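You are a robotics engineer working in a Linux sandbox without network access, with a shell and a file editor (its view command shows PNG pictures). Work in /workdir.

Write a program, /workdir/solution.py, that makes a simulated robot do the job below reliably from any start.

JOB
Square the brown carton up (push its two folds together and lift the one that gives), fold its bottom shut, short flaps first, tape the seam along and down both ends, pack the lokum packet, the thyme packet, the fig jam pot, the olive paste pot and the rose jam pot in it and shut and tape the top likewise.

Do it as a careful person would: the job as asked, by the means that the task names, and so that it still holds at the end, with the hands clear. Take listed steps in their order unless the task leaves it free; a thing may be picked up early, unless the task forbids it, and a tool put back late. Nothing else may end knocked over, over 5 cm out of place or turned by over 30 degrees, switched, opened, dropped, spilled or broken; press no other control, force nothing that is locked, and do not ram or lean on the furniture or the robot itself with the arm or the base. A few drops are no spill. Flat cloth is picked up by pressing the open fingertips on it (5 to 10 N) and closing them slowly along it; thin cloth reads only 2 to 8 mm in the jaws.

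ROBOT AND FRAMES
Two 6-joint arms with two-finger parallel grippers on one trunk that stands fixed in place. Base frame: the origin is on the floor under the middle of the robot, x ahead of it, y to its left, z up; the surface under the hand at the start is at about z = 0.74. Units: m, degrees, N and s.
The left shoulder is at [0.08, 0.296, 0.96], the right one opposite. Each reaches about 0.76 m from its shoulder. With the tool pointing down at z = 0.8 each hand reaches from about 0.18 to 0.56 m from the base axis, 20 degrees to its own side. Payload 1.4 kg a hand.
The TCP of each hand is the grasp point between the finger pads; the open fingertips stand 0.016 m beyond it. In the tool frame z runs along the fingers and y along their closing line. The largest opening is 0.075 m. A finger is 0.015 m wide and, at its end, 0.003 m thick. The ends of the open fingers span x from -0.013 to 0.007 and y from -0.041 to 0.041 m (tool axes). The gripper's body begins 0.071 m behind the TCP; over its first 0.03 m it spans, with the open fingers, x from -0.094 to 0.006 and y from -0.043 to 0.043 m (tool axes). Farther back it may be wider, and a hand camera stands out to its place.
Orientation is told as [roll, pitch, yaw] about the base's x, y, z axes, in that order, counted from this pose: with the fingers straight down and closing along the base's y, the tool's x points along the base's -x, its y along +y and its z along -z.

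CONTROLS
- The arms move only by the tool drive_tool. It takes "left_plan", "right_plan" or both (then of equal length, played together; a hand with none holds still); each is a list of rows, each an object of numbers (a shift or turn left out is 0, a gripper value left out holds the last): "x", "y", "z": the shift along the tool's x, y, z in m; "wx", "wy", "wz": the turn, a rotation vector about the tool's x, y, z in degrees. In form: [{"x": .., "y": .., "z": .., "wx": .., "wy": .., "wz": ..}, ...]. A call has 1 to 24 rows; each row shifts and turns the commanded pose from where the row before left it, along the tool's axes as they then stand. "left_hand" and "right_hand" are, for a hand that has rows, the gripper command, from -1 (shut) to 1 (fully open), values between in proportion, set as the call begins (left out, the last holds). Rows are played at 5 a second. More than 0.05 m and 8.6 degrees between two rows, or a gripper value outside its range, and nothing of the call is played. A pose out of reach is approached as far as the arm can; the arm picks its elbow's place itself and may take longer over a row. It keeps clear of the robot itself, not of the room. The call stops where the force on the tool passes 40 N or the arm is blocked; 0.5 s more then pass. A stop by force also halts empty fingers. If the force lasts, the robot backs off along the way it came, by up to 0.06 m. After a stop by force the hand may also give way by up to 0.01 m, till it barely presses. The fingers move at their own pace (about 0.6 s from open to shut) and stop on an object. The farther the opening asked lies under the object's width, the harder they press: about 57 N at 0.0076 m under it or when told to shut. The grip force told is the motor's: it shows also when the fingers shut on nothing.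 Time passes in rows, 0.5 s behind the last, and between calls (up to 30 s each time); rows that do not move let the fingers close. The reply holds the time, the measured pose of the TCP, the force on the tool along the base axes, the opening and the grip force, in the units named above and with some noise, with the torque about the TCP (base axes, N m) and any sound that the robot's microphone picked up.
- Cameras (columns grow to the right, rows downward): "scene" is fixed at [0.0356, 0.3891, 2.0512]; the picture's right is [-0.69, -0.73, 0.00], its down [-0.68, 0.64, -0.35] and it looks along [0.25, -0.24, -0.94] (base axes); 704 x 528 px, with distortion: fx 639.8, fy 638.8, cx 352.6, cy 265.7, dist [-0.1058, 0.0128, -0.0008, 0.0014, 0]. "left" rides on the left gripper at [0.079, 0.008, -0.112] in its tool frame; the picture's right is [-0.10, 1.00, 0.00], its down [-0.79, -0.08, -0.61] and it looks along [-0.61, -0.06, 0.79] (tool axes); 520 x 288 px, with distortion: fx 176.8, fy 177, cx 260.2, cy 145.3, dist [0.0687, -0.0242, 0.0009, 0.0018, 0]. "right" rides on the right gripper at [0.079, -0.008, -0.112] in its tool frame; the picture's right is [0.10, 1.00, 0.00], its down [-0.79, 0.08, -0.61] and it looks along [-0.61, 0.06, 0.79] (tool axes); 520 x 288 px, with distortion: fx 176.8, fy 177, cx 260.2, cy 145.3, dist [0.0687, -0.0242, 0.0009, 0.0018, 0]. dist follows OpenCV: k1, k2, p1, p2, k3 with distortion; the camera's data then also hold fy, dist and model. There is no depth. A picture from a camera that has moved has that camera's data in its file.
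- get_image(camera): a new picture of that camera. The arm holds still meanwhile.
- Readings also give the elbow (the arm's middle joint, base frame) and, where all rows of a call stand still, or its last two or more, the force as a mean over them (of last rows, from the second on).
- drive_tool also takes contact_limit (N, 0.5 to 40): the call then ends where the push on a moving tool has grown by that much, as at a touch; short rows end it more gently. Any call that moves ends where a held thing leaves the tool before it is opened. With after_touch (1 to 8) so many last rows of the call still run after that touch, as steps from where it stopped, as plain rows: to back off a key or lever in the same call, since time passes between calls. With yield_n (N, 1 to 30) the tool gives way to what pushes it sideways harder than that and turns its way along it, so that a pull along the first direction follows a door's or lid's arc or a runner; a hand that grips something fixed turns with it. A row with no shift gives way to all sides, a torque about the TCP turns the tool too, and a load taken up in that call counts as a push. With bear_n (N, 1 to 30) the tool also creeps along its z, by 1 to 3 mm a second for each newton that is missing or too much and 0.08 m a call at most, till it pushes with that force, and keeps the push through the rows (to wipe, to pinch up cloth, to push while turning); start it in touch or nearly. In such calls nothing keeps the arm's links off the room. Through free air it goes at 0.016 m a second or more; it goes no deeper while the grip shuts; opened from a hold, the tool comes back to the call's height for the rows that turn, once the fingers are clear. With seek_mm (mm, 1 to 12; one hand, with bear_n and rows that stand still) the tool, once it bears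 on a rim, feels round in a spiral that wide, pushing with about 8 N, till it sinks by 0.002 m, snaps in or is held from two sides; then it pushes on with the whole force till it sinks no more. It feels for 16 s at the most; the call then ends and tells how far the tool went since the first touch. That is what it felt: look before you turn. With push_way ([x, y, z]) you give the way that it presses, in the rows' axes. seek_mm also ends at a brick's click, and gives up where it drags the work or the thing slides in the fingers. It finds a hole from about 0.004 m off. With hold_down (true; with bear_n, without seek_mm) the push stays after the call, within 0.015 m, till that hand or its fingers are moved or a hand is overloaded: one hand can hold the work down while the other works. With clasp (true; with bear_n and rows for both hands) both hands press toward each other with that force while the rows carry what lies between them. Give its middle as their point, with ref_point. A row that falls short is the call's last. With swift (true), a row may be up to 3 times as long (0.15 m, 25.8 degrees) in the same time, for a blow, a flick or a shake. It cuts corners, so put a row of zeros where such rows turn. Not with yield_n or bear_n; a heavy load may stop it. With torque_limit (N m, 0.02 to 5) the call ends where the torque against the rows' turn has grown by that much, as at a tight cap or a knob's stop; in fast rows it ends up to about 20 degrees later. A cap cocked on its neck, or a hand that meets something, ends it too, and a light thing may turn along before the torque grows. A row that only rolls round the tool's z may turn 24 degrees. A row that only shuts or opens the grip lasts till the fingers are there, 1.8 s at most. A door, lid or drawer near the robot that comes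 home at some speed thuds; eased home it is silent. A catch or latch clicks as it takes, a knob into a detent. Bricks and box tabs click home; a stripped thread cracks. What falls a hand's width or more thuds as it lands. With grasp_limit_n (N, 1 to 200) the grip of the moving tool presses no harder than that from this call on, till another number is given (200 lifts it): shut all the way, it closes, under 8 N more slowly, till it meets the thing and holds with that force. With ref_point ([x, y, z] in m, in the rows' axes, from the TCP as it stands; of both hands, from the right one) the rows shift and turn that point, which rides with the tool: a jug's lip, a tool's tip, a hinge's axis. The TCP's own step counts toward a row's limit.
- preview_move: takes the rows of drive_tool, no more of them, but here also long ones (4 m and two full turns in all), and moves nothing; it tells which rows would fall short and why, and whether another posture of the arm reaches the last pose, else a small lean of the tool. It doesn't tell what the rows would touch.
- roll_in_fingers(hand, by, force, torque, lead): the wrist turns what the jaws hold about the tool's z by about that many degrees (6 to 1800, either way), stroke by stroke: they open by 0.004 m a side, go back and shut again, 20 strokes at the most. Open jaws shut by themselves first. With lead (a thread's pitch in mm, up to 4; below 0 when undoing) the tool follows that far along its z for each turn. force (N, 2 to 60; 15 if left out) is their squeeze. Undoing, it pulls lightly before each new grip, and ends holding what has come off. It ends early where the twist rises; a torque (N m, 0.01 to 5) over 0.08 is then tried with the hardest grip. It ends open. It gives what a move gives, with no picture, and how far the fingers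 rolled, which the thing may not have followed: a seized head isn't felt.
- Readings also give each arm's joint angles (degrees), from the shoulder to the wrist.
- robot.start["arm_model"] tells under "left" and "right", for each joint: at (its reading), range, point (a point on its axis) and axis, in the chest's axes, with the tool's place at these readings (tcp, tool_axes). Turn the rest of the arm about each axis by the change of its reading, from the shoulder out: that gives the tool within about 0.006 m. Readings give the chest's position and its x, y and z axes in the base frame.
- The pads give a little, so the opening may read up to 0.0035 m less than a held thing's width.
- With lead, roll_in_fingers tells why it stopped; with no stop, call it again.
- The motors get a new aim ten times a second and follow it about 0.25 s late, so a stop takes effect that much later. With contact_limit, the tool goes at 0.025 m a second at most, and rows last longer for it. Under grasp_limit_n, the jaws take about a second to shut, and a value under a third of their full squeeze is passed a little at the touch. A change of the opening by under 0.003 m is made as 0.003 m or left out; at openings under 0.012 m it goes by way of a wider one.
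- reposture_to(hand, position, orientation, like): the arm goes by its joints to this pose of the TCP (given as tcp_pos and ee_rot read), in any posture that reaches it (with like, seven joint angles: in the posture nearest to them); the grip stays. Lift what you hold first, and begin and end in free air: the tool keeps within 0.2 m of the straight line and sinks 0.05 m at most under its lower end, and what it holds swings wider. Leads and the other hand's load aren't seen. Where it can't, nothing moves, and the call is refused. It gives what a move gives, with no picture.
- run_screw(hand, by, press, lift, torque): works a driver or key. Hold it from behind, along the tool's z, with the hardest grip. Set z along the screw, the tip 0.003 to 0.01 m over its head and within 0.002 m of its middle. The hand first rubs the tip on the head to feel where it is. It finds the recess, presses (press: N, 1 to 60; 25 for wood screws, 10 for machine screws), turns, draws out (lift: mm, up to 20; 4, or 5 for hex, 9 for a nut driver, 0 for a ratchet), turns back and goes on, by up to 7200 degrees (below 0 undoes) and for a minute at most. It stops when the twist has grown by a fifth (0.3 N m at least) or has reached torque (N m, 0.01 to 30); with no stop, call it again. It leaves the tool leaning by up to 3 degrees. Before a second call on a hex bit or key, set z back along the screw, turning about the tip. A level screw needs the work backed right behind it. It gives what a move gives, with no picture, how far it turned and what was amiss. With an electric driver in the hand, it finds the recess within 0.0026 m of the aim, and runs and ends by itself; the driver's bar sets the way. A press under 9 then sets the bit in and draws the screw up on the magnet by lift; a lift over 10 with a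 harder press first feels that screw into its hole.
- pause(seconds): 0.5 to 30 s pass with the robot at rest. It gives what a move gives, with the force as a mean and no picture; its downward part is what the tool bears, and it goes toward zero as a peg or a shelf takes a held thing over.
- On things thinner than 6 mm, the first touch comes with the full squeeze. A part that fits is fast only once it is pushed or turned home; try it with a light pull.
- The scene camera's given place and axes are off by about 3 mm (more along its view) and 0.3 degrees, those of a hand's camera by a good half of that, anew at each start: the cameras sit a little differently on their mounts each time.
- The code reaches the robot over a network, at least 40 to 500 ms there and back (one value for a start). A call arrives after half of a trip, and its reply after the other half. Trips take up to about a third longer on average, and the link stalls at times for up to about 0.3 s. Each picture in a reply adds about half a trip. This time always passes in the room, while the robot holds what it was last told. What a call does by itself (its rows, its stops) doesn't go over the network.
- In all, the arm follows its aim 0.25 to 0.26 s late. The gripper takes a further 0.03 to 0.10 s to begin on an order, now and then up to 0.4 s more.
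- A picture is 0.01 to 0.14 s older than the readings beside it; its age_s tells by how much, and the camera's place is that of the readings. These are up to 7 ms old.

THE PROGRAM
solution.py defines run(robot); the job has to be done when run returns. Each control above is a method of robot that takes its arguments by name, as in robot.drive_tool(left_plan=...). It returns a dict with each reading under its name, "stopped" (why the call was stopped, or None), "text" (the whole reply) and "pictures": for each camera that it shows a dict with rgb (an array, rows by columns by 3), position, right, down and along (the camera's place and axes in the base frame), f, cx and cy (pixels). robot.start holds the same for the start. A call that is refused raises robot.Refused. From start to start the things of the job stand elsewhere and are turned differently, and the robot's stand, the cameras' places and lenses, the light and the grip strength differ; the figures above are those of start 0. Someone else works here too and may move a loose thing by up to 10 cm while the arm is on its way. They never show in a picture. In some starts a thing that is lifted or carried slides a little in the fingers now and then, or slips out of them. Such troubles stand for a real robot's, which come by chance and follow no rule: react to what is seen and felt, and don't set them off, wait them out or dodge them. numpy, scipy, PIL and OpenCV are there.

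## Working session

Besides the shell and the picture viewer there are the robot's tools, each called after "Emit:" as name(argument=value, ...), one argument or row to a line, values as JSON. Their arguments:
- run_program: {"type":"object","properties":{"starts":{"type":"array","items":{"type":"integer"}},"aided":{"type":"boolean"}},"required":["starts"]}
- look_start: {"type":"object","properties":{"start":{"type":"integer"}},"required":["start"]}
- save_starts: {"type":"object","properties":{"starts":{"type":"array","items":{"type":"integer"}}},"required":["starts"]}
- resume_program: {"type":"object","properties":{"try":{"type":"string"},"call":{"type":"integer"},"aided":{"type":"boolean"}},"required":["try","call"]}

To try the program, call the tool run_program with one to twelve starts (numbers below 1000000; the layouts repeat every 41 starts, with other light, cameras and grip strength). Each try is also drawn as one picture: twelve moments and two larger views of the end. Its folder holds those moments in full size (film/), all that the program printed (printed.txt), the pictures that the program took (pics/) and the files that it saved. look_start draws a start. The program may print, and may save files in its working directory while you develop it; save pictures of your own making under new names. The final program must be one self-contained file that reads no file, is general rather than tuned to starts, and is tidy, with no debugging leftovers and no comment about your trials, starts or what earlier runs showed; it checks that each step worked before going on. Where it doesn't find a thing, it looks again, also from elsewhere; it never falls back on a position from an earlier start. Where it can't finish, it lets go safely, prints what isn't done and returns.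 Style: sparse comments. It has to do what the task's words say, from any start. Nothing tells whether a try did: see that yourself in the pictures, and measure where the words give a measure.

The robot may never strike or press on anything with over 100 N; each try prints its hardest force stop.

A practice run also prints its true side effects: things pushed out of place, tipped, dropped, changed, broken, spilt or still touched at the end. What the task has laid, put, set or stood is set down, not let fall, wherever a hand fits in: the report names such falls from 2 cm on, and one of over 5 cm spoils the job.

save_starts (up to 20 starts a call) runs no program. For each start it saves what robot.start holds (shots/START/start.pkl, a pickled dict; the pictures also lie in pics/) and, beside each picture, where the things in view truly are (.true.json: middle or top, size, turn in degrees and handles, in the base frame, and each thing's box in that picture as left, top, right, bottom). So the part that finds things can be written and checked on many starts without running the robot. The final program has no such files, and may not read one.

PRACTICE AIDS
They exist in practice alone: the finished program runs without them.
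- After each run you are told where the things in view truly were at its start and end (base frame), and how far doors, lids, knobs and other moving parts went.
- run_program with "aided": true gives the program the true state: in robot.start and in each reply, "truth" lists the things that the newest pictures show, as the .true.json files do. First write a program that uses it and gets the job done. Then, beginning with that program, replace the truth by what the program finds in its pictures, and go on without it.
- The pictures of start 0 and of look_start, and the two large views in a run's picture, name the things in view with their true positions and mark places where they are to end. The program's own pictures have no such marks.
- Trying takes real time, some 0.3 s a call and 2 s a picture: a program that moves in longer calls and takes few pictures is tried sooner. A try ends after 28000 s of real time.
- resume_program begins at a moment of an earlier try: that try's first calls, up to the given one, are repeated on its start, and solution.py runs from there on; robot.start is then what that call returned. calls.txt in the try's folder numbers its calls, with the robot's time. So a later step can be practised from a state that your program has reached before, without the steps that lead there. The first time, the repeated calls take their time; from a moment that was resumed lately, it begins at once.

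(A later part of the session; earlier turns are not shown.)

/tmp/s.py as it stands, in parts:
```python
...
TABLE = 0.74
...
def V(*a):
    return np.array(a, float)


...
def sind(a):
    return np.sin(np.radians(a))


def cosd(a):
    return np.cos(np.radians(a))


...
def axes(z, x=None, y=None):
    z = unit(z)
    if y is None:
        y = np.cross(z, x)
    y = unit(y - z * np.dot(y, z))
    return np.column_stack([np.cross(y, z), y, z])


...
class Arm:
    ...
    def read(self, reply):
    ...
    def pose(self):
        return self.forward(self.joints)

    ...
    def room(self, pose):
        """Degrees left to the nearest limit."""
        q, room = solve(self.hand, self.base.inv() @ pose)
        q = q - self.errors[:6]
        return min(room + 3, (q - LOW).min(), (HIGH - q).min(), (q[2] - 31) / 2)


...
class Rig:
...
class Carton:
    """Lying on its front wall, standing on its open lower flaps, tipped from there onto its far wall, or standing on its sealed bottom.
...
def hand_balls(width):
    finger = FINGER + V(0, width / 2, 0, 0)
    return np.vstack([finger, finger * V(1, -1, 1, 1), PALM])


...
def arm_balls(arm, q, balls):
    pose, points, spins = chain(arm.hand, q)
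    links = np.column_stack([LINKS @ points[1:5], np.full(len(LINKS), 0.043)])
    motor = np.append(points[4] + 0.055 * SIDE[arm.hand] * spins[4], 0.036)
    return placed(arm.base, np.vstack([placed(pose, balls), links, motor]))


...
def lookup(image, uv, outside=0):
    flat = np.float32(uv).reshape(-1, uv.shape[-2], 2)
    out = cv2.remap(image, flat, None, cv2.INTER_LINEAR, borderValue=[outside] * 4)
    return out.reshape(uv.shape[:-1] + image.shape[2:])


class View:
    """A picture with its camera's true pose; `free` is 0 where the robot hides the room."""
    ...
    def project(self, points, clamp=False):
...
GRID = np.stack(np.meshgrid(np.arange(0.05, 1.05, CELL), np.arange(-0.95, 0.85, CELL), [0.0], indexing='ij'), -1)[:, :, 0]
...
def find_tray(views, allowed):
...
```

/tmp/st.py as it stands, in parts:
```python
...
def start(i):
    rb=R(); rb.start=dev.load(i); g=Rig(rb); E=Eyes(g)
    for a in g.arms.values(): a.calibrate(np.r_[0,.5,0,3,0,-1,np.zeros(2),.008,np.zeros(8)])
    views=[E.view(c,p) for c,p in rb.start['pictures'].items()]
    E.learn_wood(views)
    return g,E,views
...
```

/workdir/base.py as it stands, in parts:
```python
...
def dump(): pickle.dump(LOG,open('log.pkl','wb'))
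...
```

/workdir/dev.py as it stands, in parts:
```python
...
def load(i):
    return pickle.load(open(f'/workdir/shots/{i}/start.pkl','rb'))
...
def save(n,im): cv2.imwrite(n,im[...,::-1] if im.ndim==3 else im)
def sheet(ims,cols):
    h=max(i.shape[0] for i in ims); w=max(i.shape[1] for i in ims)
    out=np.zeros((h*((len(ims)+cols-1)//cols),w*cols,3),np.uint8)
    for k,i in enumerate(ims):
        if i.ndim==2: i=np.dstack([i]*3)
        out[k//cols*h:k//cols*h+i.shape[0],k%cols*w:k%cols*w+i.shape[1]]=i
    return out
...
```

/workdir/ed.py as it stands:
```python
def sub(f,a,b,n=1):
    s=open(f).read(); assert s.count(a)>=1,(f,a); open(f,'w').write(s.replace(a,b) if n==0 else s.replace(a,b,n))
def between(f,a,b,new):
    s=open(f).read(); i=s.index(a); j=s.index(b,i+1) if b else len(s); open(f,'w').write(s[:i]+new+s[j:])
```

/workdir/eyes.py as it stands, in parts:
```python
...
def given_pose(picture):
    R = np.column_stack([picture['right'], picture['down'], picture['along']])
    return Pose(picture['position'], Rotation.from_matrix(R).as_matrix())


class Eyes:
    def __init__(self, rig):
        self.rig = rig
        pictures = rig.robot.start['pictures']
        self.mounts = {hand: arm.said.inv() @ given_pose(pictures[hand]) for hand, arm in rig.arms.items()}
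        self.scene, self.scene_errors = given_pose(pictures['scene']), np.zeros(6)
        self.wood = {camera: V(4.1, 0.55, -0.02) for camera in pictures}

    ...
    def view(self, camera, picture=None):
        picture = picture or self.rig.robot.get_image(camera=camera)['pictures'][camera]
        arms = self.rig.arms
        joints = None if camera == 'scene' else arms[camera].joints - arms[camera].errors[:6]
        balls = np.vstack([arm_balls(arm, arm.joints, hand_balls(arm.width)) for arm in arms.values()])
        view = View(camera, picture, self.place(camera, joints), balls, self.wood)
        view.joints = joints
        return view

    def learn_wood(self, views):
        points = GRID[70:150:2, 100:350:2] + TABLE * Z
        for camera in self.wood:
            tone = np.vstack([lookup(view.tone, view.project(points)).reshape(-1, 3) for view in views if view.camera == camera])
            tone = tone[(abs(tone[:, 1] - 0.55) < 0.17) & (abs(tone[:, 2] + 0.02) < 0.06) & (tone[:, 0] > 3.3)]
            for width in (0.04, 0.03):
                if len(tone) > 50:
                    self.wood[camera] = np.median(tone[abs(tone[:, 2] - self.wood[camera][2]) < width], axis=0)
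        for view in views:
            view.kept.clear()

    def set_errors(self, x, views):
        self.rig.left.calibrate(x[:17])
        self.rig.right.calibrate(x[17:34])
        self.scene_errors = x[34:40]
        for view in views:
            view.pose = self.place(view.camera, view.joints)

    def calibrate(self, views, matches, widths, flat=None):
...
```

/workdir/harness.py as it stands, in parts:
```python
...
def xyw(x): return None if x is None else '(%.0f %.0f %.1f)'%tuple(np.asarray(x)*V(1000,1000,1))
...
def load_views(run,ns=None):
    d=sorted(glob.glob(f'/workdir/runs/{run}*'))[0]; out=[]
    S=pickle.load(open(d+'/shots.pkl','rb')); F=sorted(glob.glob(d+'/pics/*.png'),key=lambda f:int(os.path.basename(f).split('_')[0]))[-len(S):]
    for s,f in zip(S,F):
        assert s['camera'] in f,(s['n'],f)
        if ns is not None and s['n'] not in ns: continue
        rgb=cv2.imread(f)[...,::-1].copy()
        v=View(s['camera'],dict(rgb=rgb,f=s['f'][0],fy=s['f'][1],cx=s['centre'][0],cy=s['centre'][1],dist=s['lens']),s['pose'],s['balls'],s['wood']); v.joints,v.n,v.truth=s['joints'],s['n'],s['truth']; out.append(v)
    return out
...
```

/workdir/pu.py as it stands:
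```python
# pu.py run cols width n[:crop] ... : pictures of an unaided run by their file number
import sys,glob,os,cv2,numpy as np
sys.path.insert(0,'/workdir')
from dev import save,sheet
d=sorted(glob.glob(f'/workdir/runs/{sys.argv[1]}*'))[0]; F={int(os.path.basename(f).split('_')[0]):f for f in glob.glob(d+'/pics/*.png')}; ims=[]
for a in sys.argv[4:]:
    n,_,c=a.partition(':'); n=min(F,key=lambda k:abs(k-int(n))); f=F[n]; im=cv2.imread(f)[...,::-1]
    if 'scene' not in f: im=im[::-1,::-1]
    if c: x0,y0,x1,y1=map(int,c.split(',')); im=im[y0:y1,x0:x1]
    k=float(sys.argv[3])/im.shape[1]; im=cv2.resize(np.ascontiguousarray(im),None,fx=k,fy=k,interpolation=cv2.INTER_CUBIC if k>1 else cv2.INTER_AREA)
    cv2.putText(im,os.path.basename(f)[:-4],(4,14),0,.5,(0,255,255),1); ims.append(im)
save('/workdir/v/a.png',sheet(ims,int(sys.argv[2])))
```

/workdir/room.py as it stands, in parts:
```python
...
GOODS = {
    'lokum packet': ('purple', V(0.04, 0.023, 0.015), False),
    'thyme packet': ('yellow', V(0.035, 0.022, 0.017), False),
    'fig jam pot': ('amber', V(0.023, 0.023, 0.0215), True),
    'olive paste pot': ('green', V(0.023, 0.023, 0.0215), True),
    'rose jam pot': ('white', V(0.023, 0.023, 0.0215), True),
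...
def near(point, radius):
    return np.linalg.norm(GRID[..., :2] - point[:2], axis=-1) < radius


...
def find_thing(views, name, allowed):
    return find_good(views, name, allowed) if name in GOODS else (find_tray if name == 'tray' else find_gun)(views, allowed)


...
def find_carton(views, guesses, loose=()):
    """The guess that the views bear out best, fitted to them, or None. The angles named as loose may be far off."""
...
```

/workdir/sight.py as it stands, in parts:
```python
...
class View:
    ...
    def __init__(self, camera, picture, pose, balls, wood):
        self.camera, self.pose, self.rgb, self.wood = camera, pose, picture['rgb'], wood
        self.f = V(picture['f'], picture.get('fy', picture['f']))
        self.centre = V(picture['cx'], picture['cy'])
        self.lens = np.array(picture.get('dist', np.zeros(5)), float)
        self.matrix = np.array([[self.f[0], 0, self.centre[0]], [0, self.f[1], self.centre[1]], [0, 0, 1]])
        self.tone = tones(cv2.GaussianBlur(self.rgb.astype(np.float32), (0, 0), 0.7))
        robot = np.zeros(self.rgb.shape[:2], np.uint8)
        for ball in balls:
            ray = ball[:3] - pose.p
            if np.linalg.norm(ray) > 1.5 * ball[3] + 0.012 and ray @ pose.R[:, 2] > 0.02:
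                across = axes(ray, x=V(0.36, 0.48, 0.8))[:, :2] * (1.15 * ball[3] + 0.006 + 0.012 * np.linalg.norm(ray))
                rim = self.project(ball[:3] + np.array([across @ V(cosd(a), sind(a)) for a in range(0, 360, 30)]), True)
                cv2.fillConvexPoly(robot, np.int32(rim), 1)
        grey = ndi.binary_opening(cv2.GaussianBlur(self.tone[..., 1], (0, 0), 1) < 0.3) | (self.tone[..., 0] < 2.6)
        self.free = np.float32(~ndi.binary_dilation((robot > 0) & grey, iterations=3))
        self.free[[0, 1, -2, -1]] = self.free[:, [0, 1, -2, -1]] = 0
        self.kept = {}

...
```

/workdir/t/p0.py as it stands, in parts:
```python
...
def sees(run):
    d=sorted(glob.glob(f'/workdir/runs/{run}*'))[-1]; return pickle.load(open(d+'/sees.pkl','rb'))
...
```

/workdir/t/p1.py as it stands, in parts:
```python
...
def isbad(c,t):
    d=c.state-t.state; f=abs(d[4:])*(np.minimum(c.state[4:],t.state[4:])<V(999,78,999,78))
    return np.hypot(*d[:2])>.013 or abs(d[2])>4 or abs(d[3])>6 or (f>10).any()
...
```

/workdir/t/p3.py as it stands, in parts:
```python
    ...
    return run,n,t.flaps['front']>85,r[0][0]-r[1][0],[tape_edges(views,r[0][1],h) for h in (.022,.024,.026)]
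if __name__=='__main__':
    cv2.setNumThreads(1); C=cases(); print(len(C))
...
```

Emit:
save_starts(
  starts=[120,5001,5002,5003,5004,5005,5006,5007,5008,5009,5010,5011,5012,5013,5014,5015,5016,5017,5018,5019],
)

```text
shots/120: start.pkl, pics/000_scene.true.json, pics/000_right.true.json, pics/000_left.true.json
shots/5001: start.pkl, pics/000_scene.true.json, pics/000_right.true.json, pics/000_left.true.json
shots/5002: start.pkl, pics/000_scene.true.json, pics/000_right.true.json, pics/000_left.true.json
shots/5003: start.pkl, pics/000_scene.true.json, pics/000_right.true.json, pics/000_left.true.json
shots/5004: start.pkl, pics/000_scene.true.json, pics/000_right.true.json, pics/000_left.true.json
shots/5005: start.pkl, pics/000_scene.true.json, pics/000_right.true.json, pics/000_left.true.json
shots/5006: start.pkl, pics/000_scene.true.json, pics/000_right.true.json, pics/000_left.true.json
shots/5007: start.pkl, pics/000_scene.true.json, pics/000_right.true.json, pics/000_left.true.json
shots/5008: start.pkl, pics/000_scene.true.json, pics/000_right.true.json, pics/000_left.true.json
shots/5009: start.pkl, pics/000_scene.true.json, pics/000_right.true.json, pics/000_left.true.json
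shots/5010: start.pkl, pics/000_scene.true.json, pics/000_right.true.json, pics/000_left.true.json
shots/5011: start.pkl, pics/000_scene.true.json, pics/000_right.true.json, pics/000_left.true.json
shots/5012: start.pkl, pics/000_scene.true.json, pics/000_right.true.json, pics/000_left.true.json
shots/5013: start.pkl, pics/000_scene.true.json, pics/000_right.true.json, pics/000_left.true.json
shots/5014: start.pkl, pics/000_scene.true.json, pics/000_right.true.json, pics/000_left.true.json
shots/5015: start.pkl, pics/000_scene.true.json, pics/000_right.true.json, pics/000_left.true.json
shots/5016: start.pkl, pics/000_scene.true.json, pics/000_right.true.json, pics/000_left.true.json
shots/5017: start.pkl, pics/000_scene.true.json, pics/000_right.true.json, pics/000_left.true.json
shots/5018: start.pkl, pics/000_scene.true.json, pics/000_right.true.json, pics/000_left.true.json
shots/5019: start.pkl, pics/000_scene.true.json, pics/000_right.true.json, pics/000_left.true.json
```

```bash
cd /workdir && cat > t/q3.py <<'EOF'
import sys; sys.path.insert(0,'/workdir')
from harness import *
from eyes import given_pose
points=GRID[70:150:2,100:350:2]+TABLE*Z
def first_view(s,cam='scene'):
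    st=pickle.load(open(f'/workdir/shots/{s}/start.pkl','rb')); p=st['pictures'][cam]
    return View(cam,p,given_pose(p),np.zeros((0,4)),{cam:V(4.1,.55,-.02)})
if __name__=='__main__':
  from dev import save,sheet
  ims=[]
  for s in [120]+list(range(5001,5020)):
    v=first_view(s); T=lookup(v.tone,v.project(points)).reshape(-1,3); T=T[(T[:,0]>3.2)&(T[:,1]>.2)]
    H,a,b=np.histogram2d(T[:,1],T[:,2],(np.arange(.2,1.5,.02),np.arange(-.2,.2,.01))); H=ndi.gaussian_filter(H,1.5); i,j=np.unravel_index(H.argmax(),H.shape)
    m=np.median(T[(abs(T[:,1]-a[i]-.01)<.08)&(abs(T[:,2]-b[j]-.005)<.03)],0); print(s,m.round(2),v.pose.p.round(2))
    im=cv2.resize(v.rgb,None,fx=.4,fy=.4,interpolation=cv2.INTER_AREA); cv2.putText(im,str(s),(4,14),0,.5,(0,255,255),1); ims.append(im)
  save('/workdir/v/a.png',sheet(ims,5))
EOF
python t/q3.py
```

```text
120 [ 3.96  0.93 -0.05] [-0.01 -0.73  1.33]
5001 [ 4.3   0.59 -0.01] [0.15 0.16 2.16]
5002 [4.31 0.79 0.05] [-0.04 -0.98  1.51]
5003 [ 3.99  0.68 -0.02] [-0.07  0.35  2.13]
5004 [4.49 0.6  0.05] [0.06 0.54 1.57]
5005 [ 4.09  0.55 -0.01] [ 0.29 -0.23  1.82]
5006 [3.97 0.64 0.04] [-0.07 -0.65  1.83]
5007 [ 4.15  0.58 -0.02] [0.23 0.16 1.8 ]
5008 [4.37 0.62 0.07] [ 0.2  -0.7   1.45]
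5009 [4.05 0.68 0.03] [0.23 0.32 1.78]
5010 [ 3.83  0.62 -0.  ] [-0.06  0.13  2.05]
5011 [4.35 0.6  0.04] [ 0.08 -0.87  1.75]
5012 [4.49 0.58 0.04] [ 0.29 -0.33  1.72]
5013 [3.95 0.58 0.01] [0.01 0.4  2.03]
5014 [4.33 0.55 0.06] [-0.07 -1.09  2.1 ]
5015 [4.41 0.66 0.06] [ 0.12 -0.74  1.51]
5016 [ 4.19  0.52 -0.01] [ 0.28 -0.37  1.8 ]
5017 [ 4.1   0.62 -0.02] [ 0.11 -0.35  2.11]
5018 [ 3.89  0.61 -0.  ] [ 0.23 -0.28  1.8 ]
5019 [3.93 0.76 0.  ] [ 0.17 -0.56  1.5 ]
```

View /workdir/v/a.png

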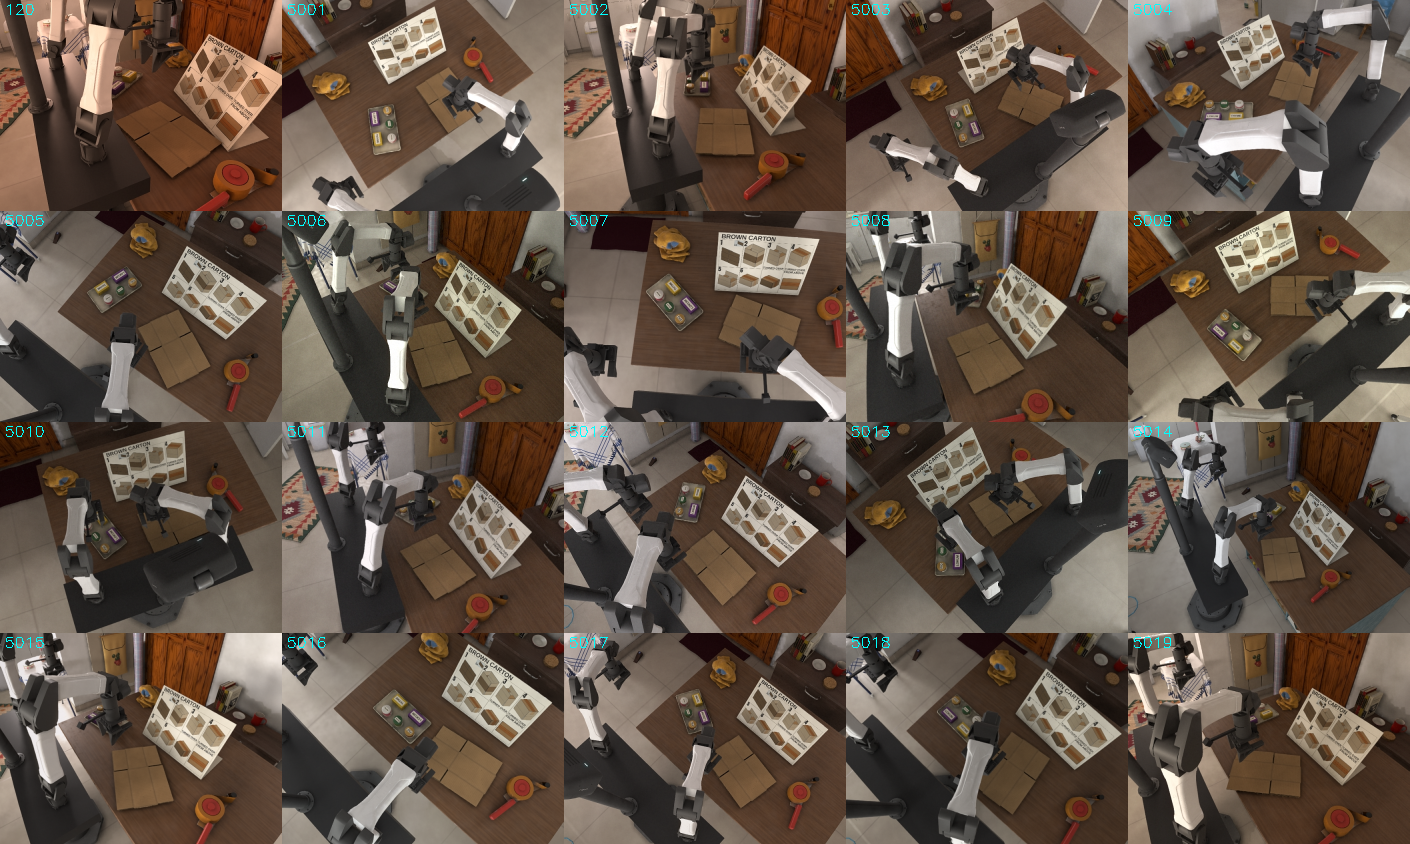

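Emit:
save_starts(
  starts=[5020,5021,5022,5023,5024,5025,5026,5027,5028,5029,5030,5031,5032,5033,5034,5035,5036,5037,5038,5039],
)

```text
shots/5020: start.pkl, pics/000_scene.true.json, pics/000_right.true.json, pics/000_left.true.json
shots/5021: start.pkl, pics/000_scene.true.json, pics/000_right.true.json, pics/000_left.true.json
shots/5022: start.pkl, pics/000_scene.true.json, pics/000_right.true.json, pics/000_left.true.json
shots/5023: start.pkl, pics/000_scene.true.json, pics/000_right.true.json, pics/000_left.true.json
shots/5024: start.pkl, pics/000_scene.true.json, pics/000_right.true.json, pics/000_left.true.json
shots/5025: start.pkl, pics/000_scene.true.json, pics/000_right.true.json, pics/000_left.true.json
shots/5026: start.pkl, pics/000_scene.true.json, pics/000_right.true.json, pics/000_left.true.json
shots/5027: start.pkl, pics/000_scene.true.json, pics/000_right.true.json, pics/000_left.true.json
shots/5028: start.pkl, pics/000_scene.true.json, pics/000_right.true.json, pics/000_left.true.json
shots/5029: start.pkl, pics/000_scene.true.json, pics/000_right.true.json, pics/000_left.true.json
shots/5030: start.pkl, pics/000_scene.true.json, pics/000_right.true.json, pics/000_left.true.json
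shots/5031: start.pkl, pics/000_scene.true.json, pics/000_right.true.json, pics/000_left.true.json
shots/5032: start.pkl, pics/000_scene.true.json, pics/000_right.true.json, pics/000_left.true.json
shots/5033: start.pkl, pics/000_scene.true.json, pics/000_right.true.json, pics/000_left.true.json
shots/5034: start.pkl, pics/000_scene.true.json, pics/000_right.true.json, pics/000_left.true.json
shots/5035: start.pkl, pics/000_scene.true.json, pics/000_right.true.json, pics/000_left.true.json
shots/5036: start.pkl, pics/000_scene.true.json, pics/000_right.true.json, pics/000_left.true.json
shots/5037: start.pkl, pics/000_scene.true.json, pics/000_right.true.json, pics/000_left.true.json
shots/5038: start.pkl, pics/000_scene.true.json, pics/000_right.true.json, pics/000_left.true.json
shots/5039: start.pkl, pics/000_scene.true.json, pics/000_right.true.json, pics/000_left.true.json
```

Emit:
save_starts(
  starts=[5040,5041,5042,5043,5044,5045,5046,5047,5048,5049,5050,5051,5052,5053,5054,5055,5056,5057,5058,5059],
)

```text
shots/5040: start.pkl, pics/000_scene.true.json, pics/000_right.true.json, pics/000_left.true.json
shots/5041: start.pkl, pics/000_scene.true.json, pics/000_right.true.json, pics/000_left.true.json
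shots/5042: start.pkl, pics/000_scene.true.json, pics/000_right.true.json, pics/000_left.true.json
shots/5043: start.pkl, pics/000_scene.true.json, pics/000_right.true.json, pics/000_left.true.json
shots/5044: start.pkl, pics/000_scene.true.json, pics/000_right.true.json, pics/000_left.true.json
shots/5045: start.pkl, pics/000_scene.true.json, pics/000_right.true.json, pics/000_left.true.json
shots/5046: start.pkl, pics/000_scene.true.json, pics/000_right.true.json, pics/000_left.true.json
shots/5047: start.pkl, pics/000_scene.true.json, pics/000_right.true.json, pics/000_left.true.json
shots/5048: start.pkl, pics/000_scene.true.json, pics/000_right.true.json, pics/000_left.true.json
shots/5049: start.pkl, pics/000_scene.true.json, pics/000_right.true.json, pics/000_left.true.json
shots/5050: start.pkl, pics/000_scene.true.json, pics/000_right.true.json, pics/000_left.true.json
shots/5051: start.pkl, pics/000_scene.true.json, pics/000_right.true.json, pics/000_left.true.json
shots/5052: start.pkl, pics/000_scene.true.json, pics/000_right.true.json, pics/000_left.true.json
shots/5053: start.pkl, pics/000_scene.true.json, pics/000_right.true.json, pics/000_left.true.json
shots/5054: start.pkl, pics/000_scene.true.json, pics/000_right.true.json, pics/000_left.true.json
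shots/5055: start.pkl, pics/000_scene.true.json, pics/000_right.true.json, pics/000_left.true.json
shots/5056: start.pkl, pics/000_scene.true.json, pics/000_right.true.json, pics/000_left.true.json
shots/5057: start.pkl, pics/000_scene.true.json, pics/000_right.true.json, pics/000_left.true.json
shots/5058: start.pkl, pics/000_scene.true.json, pics/000_right.true.json, pics/000_left.true.json
shots/5059: start.pkl, pics/000_scene.true.json, pics/000_right.true.json, pics/000_left.true.json
```

```bash
cd /workdir; python -c "
import json; d=json.load(open('shots/120/pics/000_scene.true.json')); print(type(d)); L=d if isinstance(d,list) else d.get('things',d); print([(t['name'],t.get('box')) for t in L][:30])" | cut -c1-900
```

```text
<class 'dict'>
[('brown carton', None), ('lokum packet', [278, 200, 312, 239]), ('brown carton inside', None), ('thyme packet', [305, 175, 342, 209]), ('fig jam pot', None), ('olive paste pot', [281, 192, 285, 207]), ('rose jam pot', [285, 165, 306, 192]), ('brown carton left wall', [322, 267, 424, 330]), ('brown carton left bottom flap', [288, 288, 375, 351]), ('brown carton front bottom flap', [292, 310, 372, 381]), ('brown carton left top flap', [369, 253, 454, 305]), ('brown carton front top flap', [425, 290, 455, 306]), ('cream gift tray', [278, 170, 356, 248]), ('brown carton back wall', [374, 305, 527, 419]), ('brown carton back bottom flap', [336, 332, 472, 446]), ('brown carton back top flap', [427, 289, 557, 380])]
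```

```bash
cd /workdir && cat > t/q4.py <<'EOF'
import sys; sys.path.insert(0,'/workdir')
from harness import *
from eyes import given_pose
import json
class R:
    def __init__(s,st): s.start=st
def load(s):
    st=pickle.load(open(f'/workdir/shots/{s}/start.pkl','rb')); rig=Rig(R(st)); E=Eyes(rig)
    return {c:E.view(c,st['pictures'][c]) for c in st['pictures']},E,rig
def robot_mask(v,rig):
    balls=np.vstack([arm_balls(a,a.joints,hand_balls(a.width)) for a in rig.arms.values()]); m=np.zeros(v.rgb.shape[:2],np.uint8); pose=v.pose
    for ball in balls:
        ray=ball[:3]-pose.p
        if np.linalg.norm(ray)>1.5*ball[3]+.012 and ray@pose.R[:,2]>.02:
            ac=axes(ray,x=V(.36,.48,.8))[:,:2]*(1.15*ball[3]+.006+.012*np.linalg.norm(ray))
            cv2.fillConvexPoly(m,np.int32(v.project(ball[:3]+np.array([ac@V(cosd(a),sind(a)) for a in range(0,360,30)]),True)),1)
    return np.float32(m==0)
def truth(s,v,rig):
    T={}
    for c in ('left','right','scene'):
        d=json.load(open(f'/workdir/shots/{s}/pics/000_{c}.true.json')); T.update({t['name']:t for t in (d if isinstance(d,list) else d['things'])})
    P=np.array([t['centre'] for k,t in T.items() if k.startswith('brown') and 'centre' in t and 'inside' not in k]); free=robot_mask(v,rig)
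    def get(pts):
        uv=v.project(pts[None]); return lookup(v.tone,uv)[0][lookup(free,uv)[0]>.99]
    card=get(np.vstack([P+V(x,y,0) for x in np.linspace(-.02,.02,5) for y in np.linspace(-.02,.02,5)]))
    G=(GRID[::2,::2]+TABLE*Z).reshape(-1,3); d=np.linalg.norm(G[:,None,:2]-P[:,:2],axis=2).min(1)
    w=get(G[(d>.11)&(d<.2)&(G[:,0]>P[:,0].mean()-.08)&(G[:,0]<P[:,0].mean()+.12)])
    if len(card)<30 or len(w)<60: return None
    card=np.median(card,0); w=w[(abs(w[:,1]-card[1])<.17)&(w[:,0]<card[0])]
    return (np.median(w,0),card) if len(w)>40 else None
STARTS=sorted(int(s) for s in os.listdir('/workdir/shots'))
if __name__=='__main__':
    out={}
    for s in STARTS:
        views,E,rig=load(s)
        for c,v in views.items():
            if (t:=truth(s,v,rig)): out[s,c]=t
    pickle.dump(out,open('/workdir/t/woodtruth.pkl','wb'))
    for c in ('scene','left','right'):
        W=np.array([t[0] for k,t in out.items() if k[1]==c]); D=np.array([t[1]-t[0] for k,t in out.items() if k[1]==c])
        if len(W): print(c,len(W),np.percentile(W,[0,5,25,50,75,95,100],axis=0).T.round(2).tolist(),'\n   card',np.percentile(D,[0,5,50,95,100],axis=0).T.round(2).tolist())
    print(sorted([(round(float(t[0][1]),2),k) for k,t in out.items()])[-14:])
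EOF
python t/q4.py
```

```text
scene 94 [[3.7, 3.85, 3.95, 4.03, 4.09, 4.23, 4.29], [0.42, 0.49, 0.55, 0.6, 0.66, 0.76, 1.01], [-0.06, -0.03, -0.02, -0.01, 0.0, 0.02, 0.04]] 
   card [[0.17, 0.25, 0.34, 0.4, 0.48], [-0.03, -0.02, 0.02, 0.04, 0.05], [0.06, 0.06, 0.07, 0.08, 0.08]]
left 84 [[3.76, 3.84, 3.97, 4.07, 4.17, 4.31, 4.43], [0.33, 0.45, 0.51, 0.58, 0.64, 0.72, 0.77], [-0.03, -0.03, -0.02, -0.01, 0.01, 0.03, 0.03]] 
   card [[0.25, 0.27, 0.33, 0.44, 0.51], [-0.03, -0.01, 0.03, 0.05, 0.08], [0.03, 0.05, 0.06, 0.07, 0.08]]
right 100 [[3.96, 4.04, 4.14, 4.21, 4.31, 4.39, 4.54], [0.4, 0.46, 0.56, 0.61, 0.66, 0.73, 0.76], [-0.05, -0.03, -0.02, -0.01, -0.0, 0.01, 0.02]] 
   card [[0.13, 0.21, 0.33, 0.43, 0.5], [-0.06, -0.04, 0.01, 0.04, 0.08], [0.06, 0.06, 0.07, 0.08, 0.08]]
[(0.74, (20, 'scene')), (0.74, (5038, 'left')), (0.74, (5040, 'scene')), (0.74, (5053, 'right')), (0.75, (5055, 'right')), (0.76, (20, 'right')), (0.76, (5027, 'scene')), (0.77, (5002, 'scene')), (0.77, (5009, 'left')), (0.77, (5019, 'scene')), (0.77, (5049, 'left')), (0.77, (5053, 'scene')), (0.78, (5055, 'scene')), (1.01, (120, 'scene'))]
```

```bash
cd /workdir && cp sight.py old/sight_088.py && cp eyes.py old/eyes_088.py && cat > t/e1.py <<'EOF'
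import sys; sys.path.insert(0,'/workdir')
from ed import *
sub('sight.py','''        robot = np.zeros(self.rgb.shape[:2], np.uint8)
''','''        self.robot = np.zeros(self.rgb.shape[:2], np.uint8)
''')
sub('sight.py','''                cv2.fillConvexPoly(robot, np.int32(rim), 1)
        grey = ndi.binary_opening(cv2.GaussianBlur(self.tone[..., 1], (0, 0), 1) < 0.3) | (self.tone[..., 0] < 2.6)
        self.free = np.float32(~ndi.binary_dilation((robot > 0) & grey, iterations=3))
''','''                cv2.fillConvexPoly(self.robot, np.int32(rim), 1)
        self.refresh()

    def refresh(self):
        """Works out anew what depends on the wood's tone."""
        redness = cv2.GaussianBlur(self.tone[..., 1], (0, 0), 1) - self.wood[self.camera][1]
        grey = ndi.binary_opening(redness < -0.26) | (self.tone[..., 0] < 2.6)
        self.free = np.float32(~ndi.binary_dilation((self.robot > 0) & grey, iterations=3))
''')
s=open('/workdir/eyes.py').read()
a=s.index('    def learn_wood'); b=s.index('    def set_errors')
s=s[:a]+'''    def learn_wood(self, views):
        """The table's tone in each camera's colour cast. It is told from the card's by being darker and less yellow."""
        def like(centre):
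            return (abs(tone - centre) < (0.55, 0.13, 0.03)).all(1)

        points = (GRID[70:150:2, 100:350:2] + TABLE * Z).reshape(1, -1, 3)
        casts = np.array(list(product([4.1], np.arange(0.3, 1.3, 0.05), np.arange(-0.1, 0.08, 0.01))))
        for camera in self.wood:
            tone = np.vstack([lookup(view.tone, uv)[lookup(view.robot, uv, 1) == 0]
                              for view in views if view.camera == camera for uv in [view.project(points)]])
            wood = max(casts, key=lambda cast: like(cast).sum() + 0.7 * like(cast + V(0.33, 0.02, 0.07)).sum())
            for _ in range(3):
                if like(wood).sum() > 100:
                    self.wood[camera] = wood = np.median(tone[like(wood)], axis=0)
        for view in views:
            view.refresh()

'''+s[b:]
open('/workdir/eyes.py','w').write(s)
EOF
python t/e1.py && cat > t/q5.py <<'EOF'
import sys; sys.path.insert(0,'/workdir'); sys.path.insert(0,'/workdir/t')
from q4 import *
T=pickle.load(open('/workdir/t/woodtruth.pkl','rb')); D={c:[] for c in ('scene','left','right')}
for s in STARTS:
    views,E,rig=load(s); E.learn_wood(list(views.values()))
    for c in views:
        if (s,c) in T:
            d=E.wood[c]-T[s,c][0]; D[c].append(d)
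            if abs(d[1])>.1 or abs(d[2])>.02: print(s,c,E.wood[c],T[s,c][0])
for c in D: print(c,np.percentile(D[c],[0,5,50,95,100],axis=0).T.round(3).tolist())
D={c:[] for c in D}; t0=time.process_time(); n=0
for r in sorted(glob.glob('/workdir/runs/08[1-7]*')):
    if not os.path.exists(r+'/shots.pkl'): continue
    S=pickle.load(open(r+'/shots.pkl','rb'))
    if S[0]['n']>20: continue
    views=load_views(os.path.basename(r),[s['n'] for s in S[:27]]); E.wood={c:V(4.1,.55,-.02) for c in D}
    for v in views: v.wood=E.wood
    E.learn_wood(views[:3]); first=dict(E.wood); E.learn_wood(views); n+=1
    for c in D:
        d=E.wood[c]-S[-1]['wood'][c]; D[c].append(d)
        if abs(d[1])>.05 or abs(d[2])>.012: print(r[-12:],c,E.wood[c],S[-1]['wood'][c])
for c in D: print(c,np.percentile(D[c],[0,5,50,95,100],axis=0).T.round(3).tolist())
print(n,(time.process_time()-t0)/n)
EOF
python t/q5.py
```

```text
33 scene [ 4.215  0.54  -0.02 ] [ 4.124  0.663 -0.011]
5024 right [ 4.267  0.479 -0.015] [ 4.098  0.582 -0.017]
5030 right [ 4.087  0.619 -0.011] [ 3.962  0.724 -0.01 ]
5032 scene [ 3.998  0.536 -0.001] [3.962 0.645 0.003]
scene [[-0.106, -0.054, 0.009, 0.112, 0.207], [-0.123, -0.064, -0.019, 0.004, 0.012], [-0.009, -0.005, -0.001, 0.006, 0.011]]
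left [[-0.047, -0.02, 0.026, 0.104, 0.182], [-0.032, -0.026, -0.005, 0.011, 0.029], [-0.008, -0.004, -0.001, 0.001, 0.016]]
right [[-0.166, -0.061, 0.023, 0.127, 0.169], [-0.105, -0.083, -0.036, -0.003, 0.023], [-0.006, -0.005, -0.002, 0.005, 0.012]]
/083_start31 right [ 3.919  0.676 -0.002] [ 3.995  0.61  -0.009]
/084_start38 right [ 3.835  0.703 -0.043] [ 3.917  0.64  -0.046]
/085_start43 right [4.048 0.677 0.007] [4.123 0.621 0.001]
/085_start85 right [ 4.018  0.741 -0.019] [ 4.144  0.622 -0.031]
/085_start96 right [ 4.017  0.713 -0.016] [ 4.083  0.661 -0.021]
/087_start43 right [4.047 0.677 0.007] [4.122 0.621 0.   ]
/087_start96 right [ 4.016  0.713 -0.016] [ 4.08   0.662 -0.02 ]
scene [[-0.051, -0.027, -0.001, 0.011, 0.022], [-0.024, -0.005, 0.001, 0.015, 0.04], [-0.003, -0.001, 0.0, 0.005, 0.005]]
left [[-0.082, -0.028, -0.005, 0.01, 0.023], [-0.008, -0.004, 0.002, 0.018, 0.041], [-0.002, -0.001, 0.0, 0.003, 0.006]]
right [[-0.126, -0.076, -0.015, 0.014, 0.028], [-0.04, -0.003, 0.008, 0.063, 0.119], [-0.003, -0.001, 0.001, 0.007, 0.012]]
40 1.46547872345
```

```bash
cd /workdir && sed -i 's/< (0.55, 0.13, 0.03)).all(1)/< (0.6, 0.19, 0.03)).all(1)/' eyes.py && python t/q5.py && cat > t/q6.py <<'EOF'
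import sys; sys.path.insert(0,'/workdir'); sys.path.insert(0,'/workdir/t')
from harness import *
import room, multiprocessing as mp
from p1 import isbad, cs
class E0: pass
def one(r):
    run=os.path.basename(r); S=pickle.load(open(r+'/shots.pkl','rb')); out=[]
    if S[0]['n']>20: return out
    E=E0(); E.wood={c:V(4.1,.55,-.02) for c in ('scene','left','right')}; views=load_views(run,[s['n'] for s in S[:27]])
    for v in views: v.wood=E.wood
    Eyes.learn_wood(E,views); old=S[-1]['wood']; shift=max(abs(E.wood[c]-old[c])[1] for c in old)
    if shift<.025: return out
    for s in pickle.load(open(r+'/sees.pkl','rb'))[::3]:
        if not s['true']: continue
        views=load_views(run,s['ns']); t=Carton(*s['true']); res=[]
        for wood in (old,E.wood):
            for v in views: v.wood=wood; v.refresh()
            c=room.find_carton(views,[Carton(*s['pred'])]+[Carton(*o) for o in s['or_else']],s['loose'])
            res.append((c is None or isbad(c,t),np.nan if c is None else 1000*np.hypot(*(c.place-t.place)[:2])))
        out.append((run,'carton',*res))
    for k,s in enumerate(S):
        if k>27 and s['camera']!='scene' and S[k-1]['camera']=='scene' and k%3==0:
            for name,key in (('tray','cream gift tray'),('tape gun','red tape gun'),*((g,g) for g in GOODS)):
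                t=s['truth'].get(key)
                if t and 'centre' in t and t['centre'][2]<.772 and not t.get('tilt') and np.linalg.norm(s['pose'].p-t['centre'])<.3:
                    views=load_views(run,[s['n']-1,s['n']]); res=[]
                    for wood in (old,E.wood):
                        for v in views: v.wood=wood; v.refresh()
                        x=room.find_thing(views,name,room.near(V(*t['centre']),.14)); e=np.nan if x is None else 1000*np.hypot(*(x[:2]-t['centre'][:2])); res.append((not e<15,e))
                    out.append((run,name,*res))
    return out
if __name__=='__main__':
    cv2.setNumThreads(1)
    with mp.Pool(2) as P: R=sum(P.map(one,[r for r in sorted(glob.glob('/workdir/runs/08[3-7]*')) if os.path.exists(r+'/sees.pkl')],1),[])
    print(sorted({r[0] for r in R}))
    for name in sorted({r[1] for r in R}):
        Q=[r for r in R if r[1]==name]; print(name,len(Q),'bad old/new',[sum(r[k][0] for r in Q) for k in (2,3)],'err',[round(np.nanmedian([r[k][1] for r in Q]),1) for k in (2,3)],[r[0] for r in Q if r[3][0] and not r[2][0]])
EOF
time timeout 560 python t/q6.py
```

```text
20 scene [ 4.247  0.49  -0.027] [ 3.988  0.739 -0.013]
28 right [ 4.132  0.49  -0.025] [ 3.969  0.598 -0.021]
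33 scene [ 4.204  0.547 -0.018] [ 4.124  0.663 -0.011]
5016 right [ 4.266  0.556 -0.011] [ 4.14   0.662 -0.008]
5024 right [ 4.27   0.476 -0.016] [ 4.098  0.582 -0.017]
5025 right [ 4.321  0.544 -0.012] [ 4.293  0.658 -0.005]
5030 right [ 4.104  0.608 -0.013] [ 3.962  0.724 -0.01 ]
5032 scene [3.998 0.539 0.   ] [3.962 0.645 0.003]
5034 scene [ 4.382  0.104 -0.005] [4.043 0.424 0.006]
5041 scene [4.179 0.386 0.028] [3.89  0.65  0.036]
scene [[-0.097, -0.048, 0.017, 0.13, 0.339], [-0.32, -0.1, -0.02, 0.003, 0.012], [-0.014, -0.007, -0.001, 0.003, 0.006]]
left [[-0.047, -0.019, 0.026, 0.104, 0.186], [-0.032, -0.026, -0.005, 0.011, 0.029], [-0.008, -0.004, -0.001, 0.001, 0.016]]
right [[-0.146, -0.055, 0.03, 0.134, 0.172], [-0.116, -0.094, -0.04, -0.008, 0.015], [-0.008, -0.005, -0.002, 0.003, 0.012]]
/083_start31 right [ 3.937  0.664 -0.003] [ 3.995  0.61  -0.009]
/084_start38 right [ 3.85   0.692 -0.045] [ 3.917  0.64  -0.046]
/085_start43 scene [ 4.191  0.439 -0.012] [ 4.025  0.555 -0.003]
/085_start85 right [ 4.03   0.733 -0.02 ] [ 4.144  0.622 -0.031]
/087_start43 scene [ 4.186  0.442 -0.011] [ 4.025  0.555 -0.003]
scene [[-0.023, -0.014, 0.0, 0.045, 0.166], [-0.116, -0.032, -0.0, 0.008, 0.013], [-0.009, -0.005, -0.0, 0.002, 0.005]]
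left [[-0.075, -0.026, -0.0, 0.016, 0.03], [-0.011, -0.006, 0.001, 0.016, 0.039], [-0.002, -0.002, 0.0, 0.003, 0.005]]
right [[-0.114, -0.064, -0.003, 0.03, 0.038], [-0.047, -0.011, 0.003, 0.052, 0.111], [-0.004, -0.002, 0.0, 0.005, 0.011]]
40 1.619008016675
['083_start31', '084_start32', '084_start38', '085_start43', '085_start48', '085_start85', '085_start96', '087_start43', '087_start52', '087_start96']
carton 181 bad old/new [np.int64(0), np.int64(0)] err [np.float64(4.0), np.float64(4.0)] []
fig jam pot 50 bad old/new [26, 25] err [np.float64(6.8), np.float64(5.7)] []
lokum packet 63 bad old/new [40, 40] err [np.float64(6.0), np.float64(6.0)] []
olive paste pot 58 bad old/new [19, 20] err [np.float64(6.0), np.float64(6.1)] ['087_start43']
rose jam pot 62 bad old/new [25, 28] err [np.float64(7.1), np.float64(7.1)] ['085_start43', '087_start43', '087_start43']
tape gun 19 bad old/new [5, 5] err [np.float64(5.6), np.float64(5.6)] []
thyme packet 71 bad old/new [42, 44] err [np.float64(6.5), np.float64(6.5)] ['087_start43', '087_start43']
tray 61 bad old/new [22, 21] err [np.float64(5.8), np.float64(5.8)] []
real	3m18.228s
user	6m0.745s
sys	0m1.041s
```

```bash
cd /workdir && sed -i 's/< (0.6, 0.19, 0.03)).all(1)/< (0.55, 0.13, 0.03)).all(1)/' eyes.py && cat > t/q7.py <<'EOF'
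import sys; sys.path.insert(0,'/workdir')
from harness import *
import json, room
from eyes import given_pose
class E0: pass
d='/workdir/runs/088_start120/pics/'
def view(f,wood):
    j=json.load(open(f[:-3]+'json')); j['rgb']=cv2.imread(f)[...,::-1].copy(); return View(f.split('_')[-1][:-4],j,given_pose(j),np.zeros((0,4)),wood)
F=sorted(glob.glob(d+'*.png'),key=lambda f:int(os.path.basename(f).split('_')[0])); print([os.path.basename(f) for f in F[:8]])
E=E0(); E.wood={c:V(4.1,.55,-.02) for c in ('scene','left','right')}; Eyes.learn_wood(E,[view(f,E.wood) for f in F[3:30]]); print(E.wood)
for wood in ({**E.wood,'scene':V(4.1,.6,-.02)},E.wood):
    print([xyw(room.find_tray([view(d+f'{n}_scene.png',wood),view(d+f'{n+1}_left.png',wood)],room.near(V(.37,.23),.14))) for n in (1157,1161,1164,1167,1240,1244,1250)])
EOF
python t/q7.py; time timeout 500 python t/q6.py
```

```text
['000_scene.png', '000_left.png', '000_right.png', '004_scene.png', '005_left.png', '006_right.png', '008_left.png', '011_left.png']
{'scene': array([ 3.948,  0.937, -0.048], dtype=float32), 'left': array([ 4.149,  0.665, -0.02 ], dtype=float32), 'right': array([ 3.87 ,  0.615, -0.013], dtype=float32)}
[None, '(355 260 32.1)', '(369 244 34.2)', '(366 268 32.5)', None, '(355 260 32.2)', '(365 268 32.4)']
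['(372 238 31.4)', '(367 242 33.6)', '(369 243 34.1)', '(366 268 32.5)', '(374 236 31.7)', '(367 242 33.7)', '(355 261 32.8)']
['083_start31', '083_start33', '084_start38', '085_start43', '085_start48', '085_start85', '085_start96', '087_start43', '087_start52', '087_start96']
carton 180 bad old/new [np.int64(0), np.int64(0)] err [np.float64(4.4), np.float64(4.4)] []
fig jam pot 49 bad old/new [27, 27] err [np.float64(5.3), np.float64(6.1)] []
lokum packet 62 bad old/new [37, 37] err [np.float64(5.6), np.float64(5.6)] []
olive paste pot 58 bad old/new [19, 19] err [np.float64(6.1), np.float64(6.1)] []
rose jam pot 60 bad old/new [24, 23] err [np.float64(7.2), np.float64(7.2)] []
tape gun 18 bad old/new [5, 5] err [np.float64(8.2), np.float64(8.2)] []
thyme packet 75 bad old/new [46, 47] err [np.float64(7.3), np.float64(7.3)] ['087_start43']
tray 58 bad old/new [19, 19] err [np.float64(5.8), np.float64(5.8)] []
real	3m27.565s
user	6m5.024s
sys	0m1.073s
```

```bash
cd /workdir; cat > chk.py <<'EOF'
# chk.py RUN [starts]: per start the looks after each taping and the last look into the packed carton
import sys,glob,os,cv2,numpy as np
sys.path.insert(0,'/workdir')
from dev import save
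rows=[]
for d in sorted(glob.glob(f'/workdir/runs/{sys.argv[1]}_*'),key=lambda d:int(d.split('start')[1])):
    if sys.argv[2:] and d.split('start')[1] not in sys.argv[2:]: continue
    C=[l.split() for l in open(d+'/calls.txt')]; F=sorted(glob.glob(d+'/pics/*.png'),key=lambda f:int(os.path.basename(f).split('_')[0]))
    G=[k for k,c in enumerate(C) if c[3]=='get_image']; F=F[-len(G):]
    tapes=[i for i in range(1,len(G)) if G[i]-G[i-1]>42]
    P=[k for k,c in enumerate(C) if c[3]=='pause' and 11.5<float(c[1])-float(C[k-1][1])<14.5]
    tops=[k for k in P if tapes and k>G[tapes[0]]]
    def hands(i):
        out=[]
        for j in range(i,min(i+9,len(G))):
            if j>i and G[j]-G[j-1]>5: break
            if 'scene' not in F[j]: out.append(F[j])
        return out
    def after(i):
        h=hands(i); return [h[0],next((f for f in h[1:] if 'right' in f),F[i])]
    pick=after(tapes[0]) if tapes else []
    if tops: pick.append([F[i] for i in range(len(G)) if G[i]<tops[0] and 'left' in F[i]][-2])
    if len(tapes)>1: pick+=after(tapes[-1])
    row=[]
    for f in pick:
        im=cv2.imread(f)[...,::-1]; im=im[70:460] if 'scene' in f else im[::-1,::-1]
        im=(255*(cv2.resize(np.ascontiguousarray(im),(330,183),interpolation=cv2.INTER_AREA)/255.)**.8).astype(np.uint8)
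        cv2.putText(im,d.split('start')[1]+' '+os.path.basename(f)[:-4],(4,14),0,.45,(0,255,255),1); row.append(im)
    print(d.split('/')[-1],'tapings',len(tapes),'pauses',sum(c[3]=='pause' for c in C))
    rows.append(np.hstack(row+[np.zeros((183,330,3),np.uint8)]*(5-len(row))))
save('/workdir/v/a.png',np.vstack(rows))
EOF
python chk.py 088
```

```text
088_start40 tapings 2 pauses 10
088_start49 tapings 2 pauses 10
088_start66 tapings 2 pauses 10
088_start73 tapings 2 pauses 10
088_start83 tapings 2 pauses 10
088_start91 tapings 2 pauses 10
088_start103 tapings 2 pauses 10
088_start120 tapings 2 pauses 13
```

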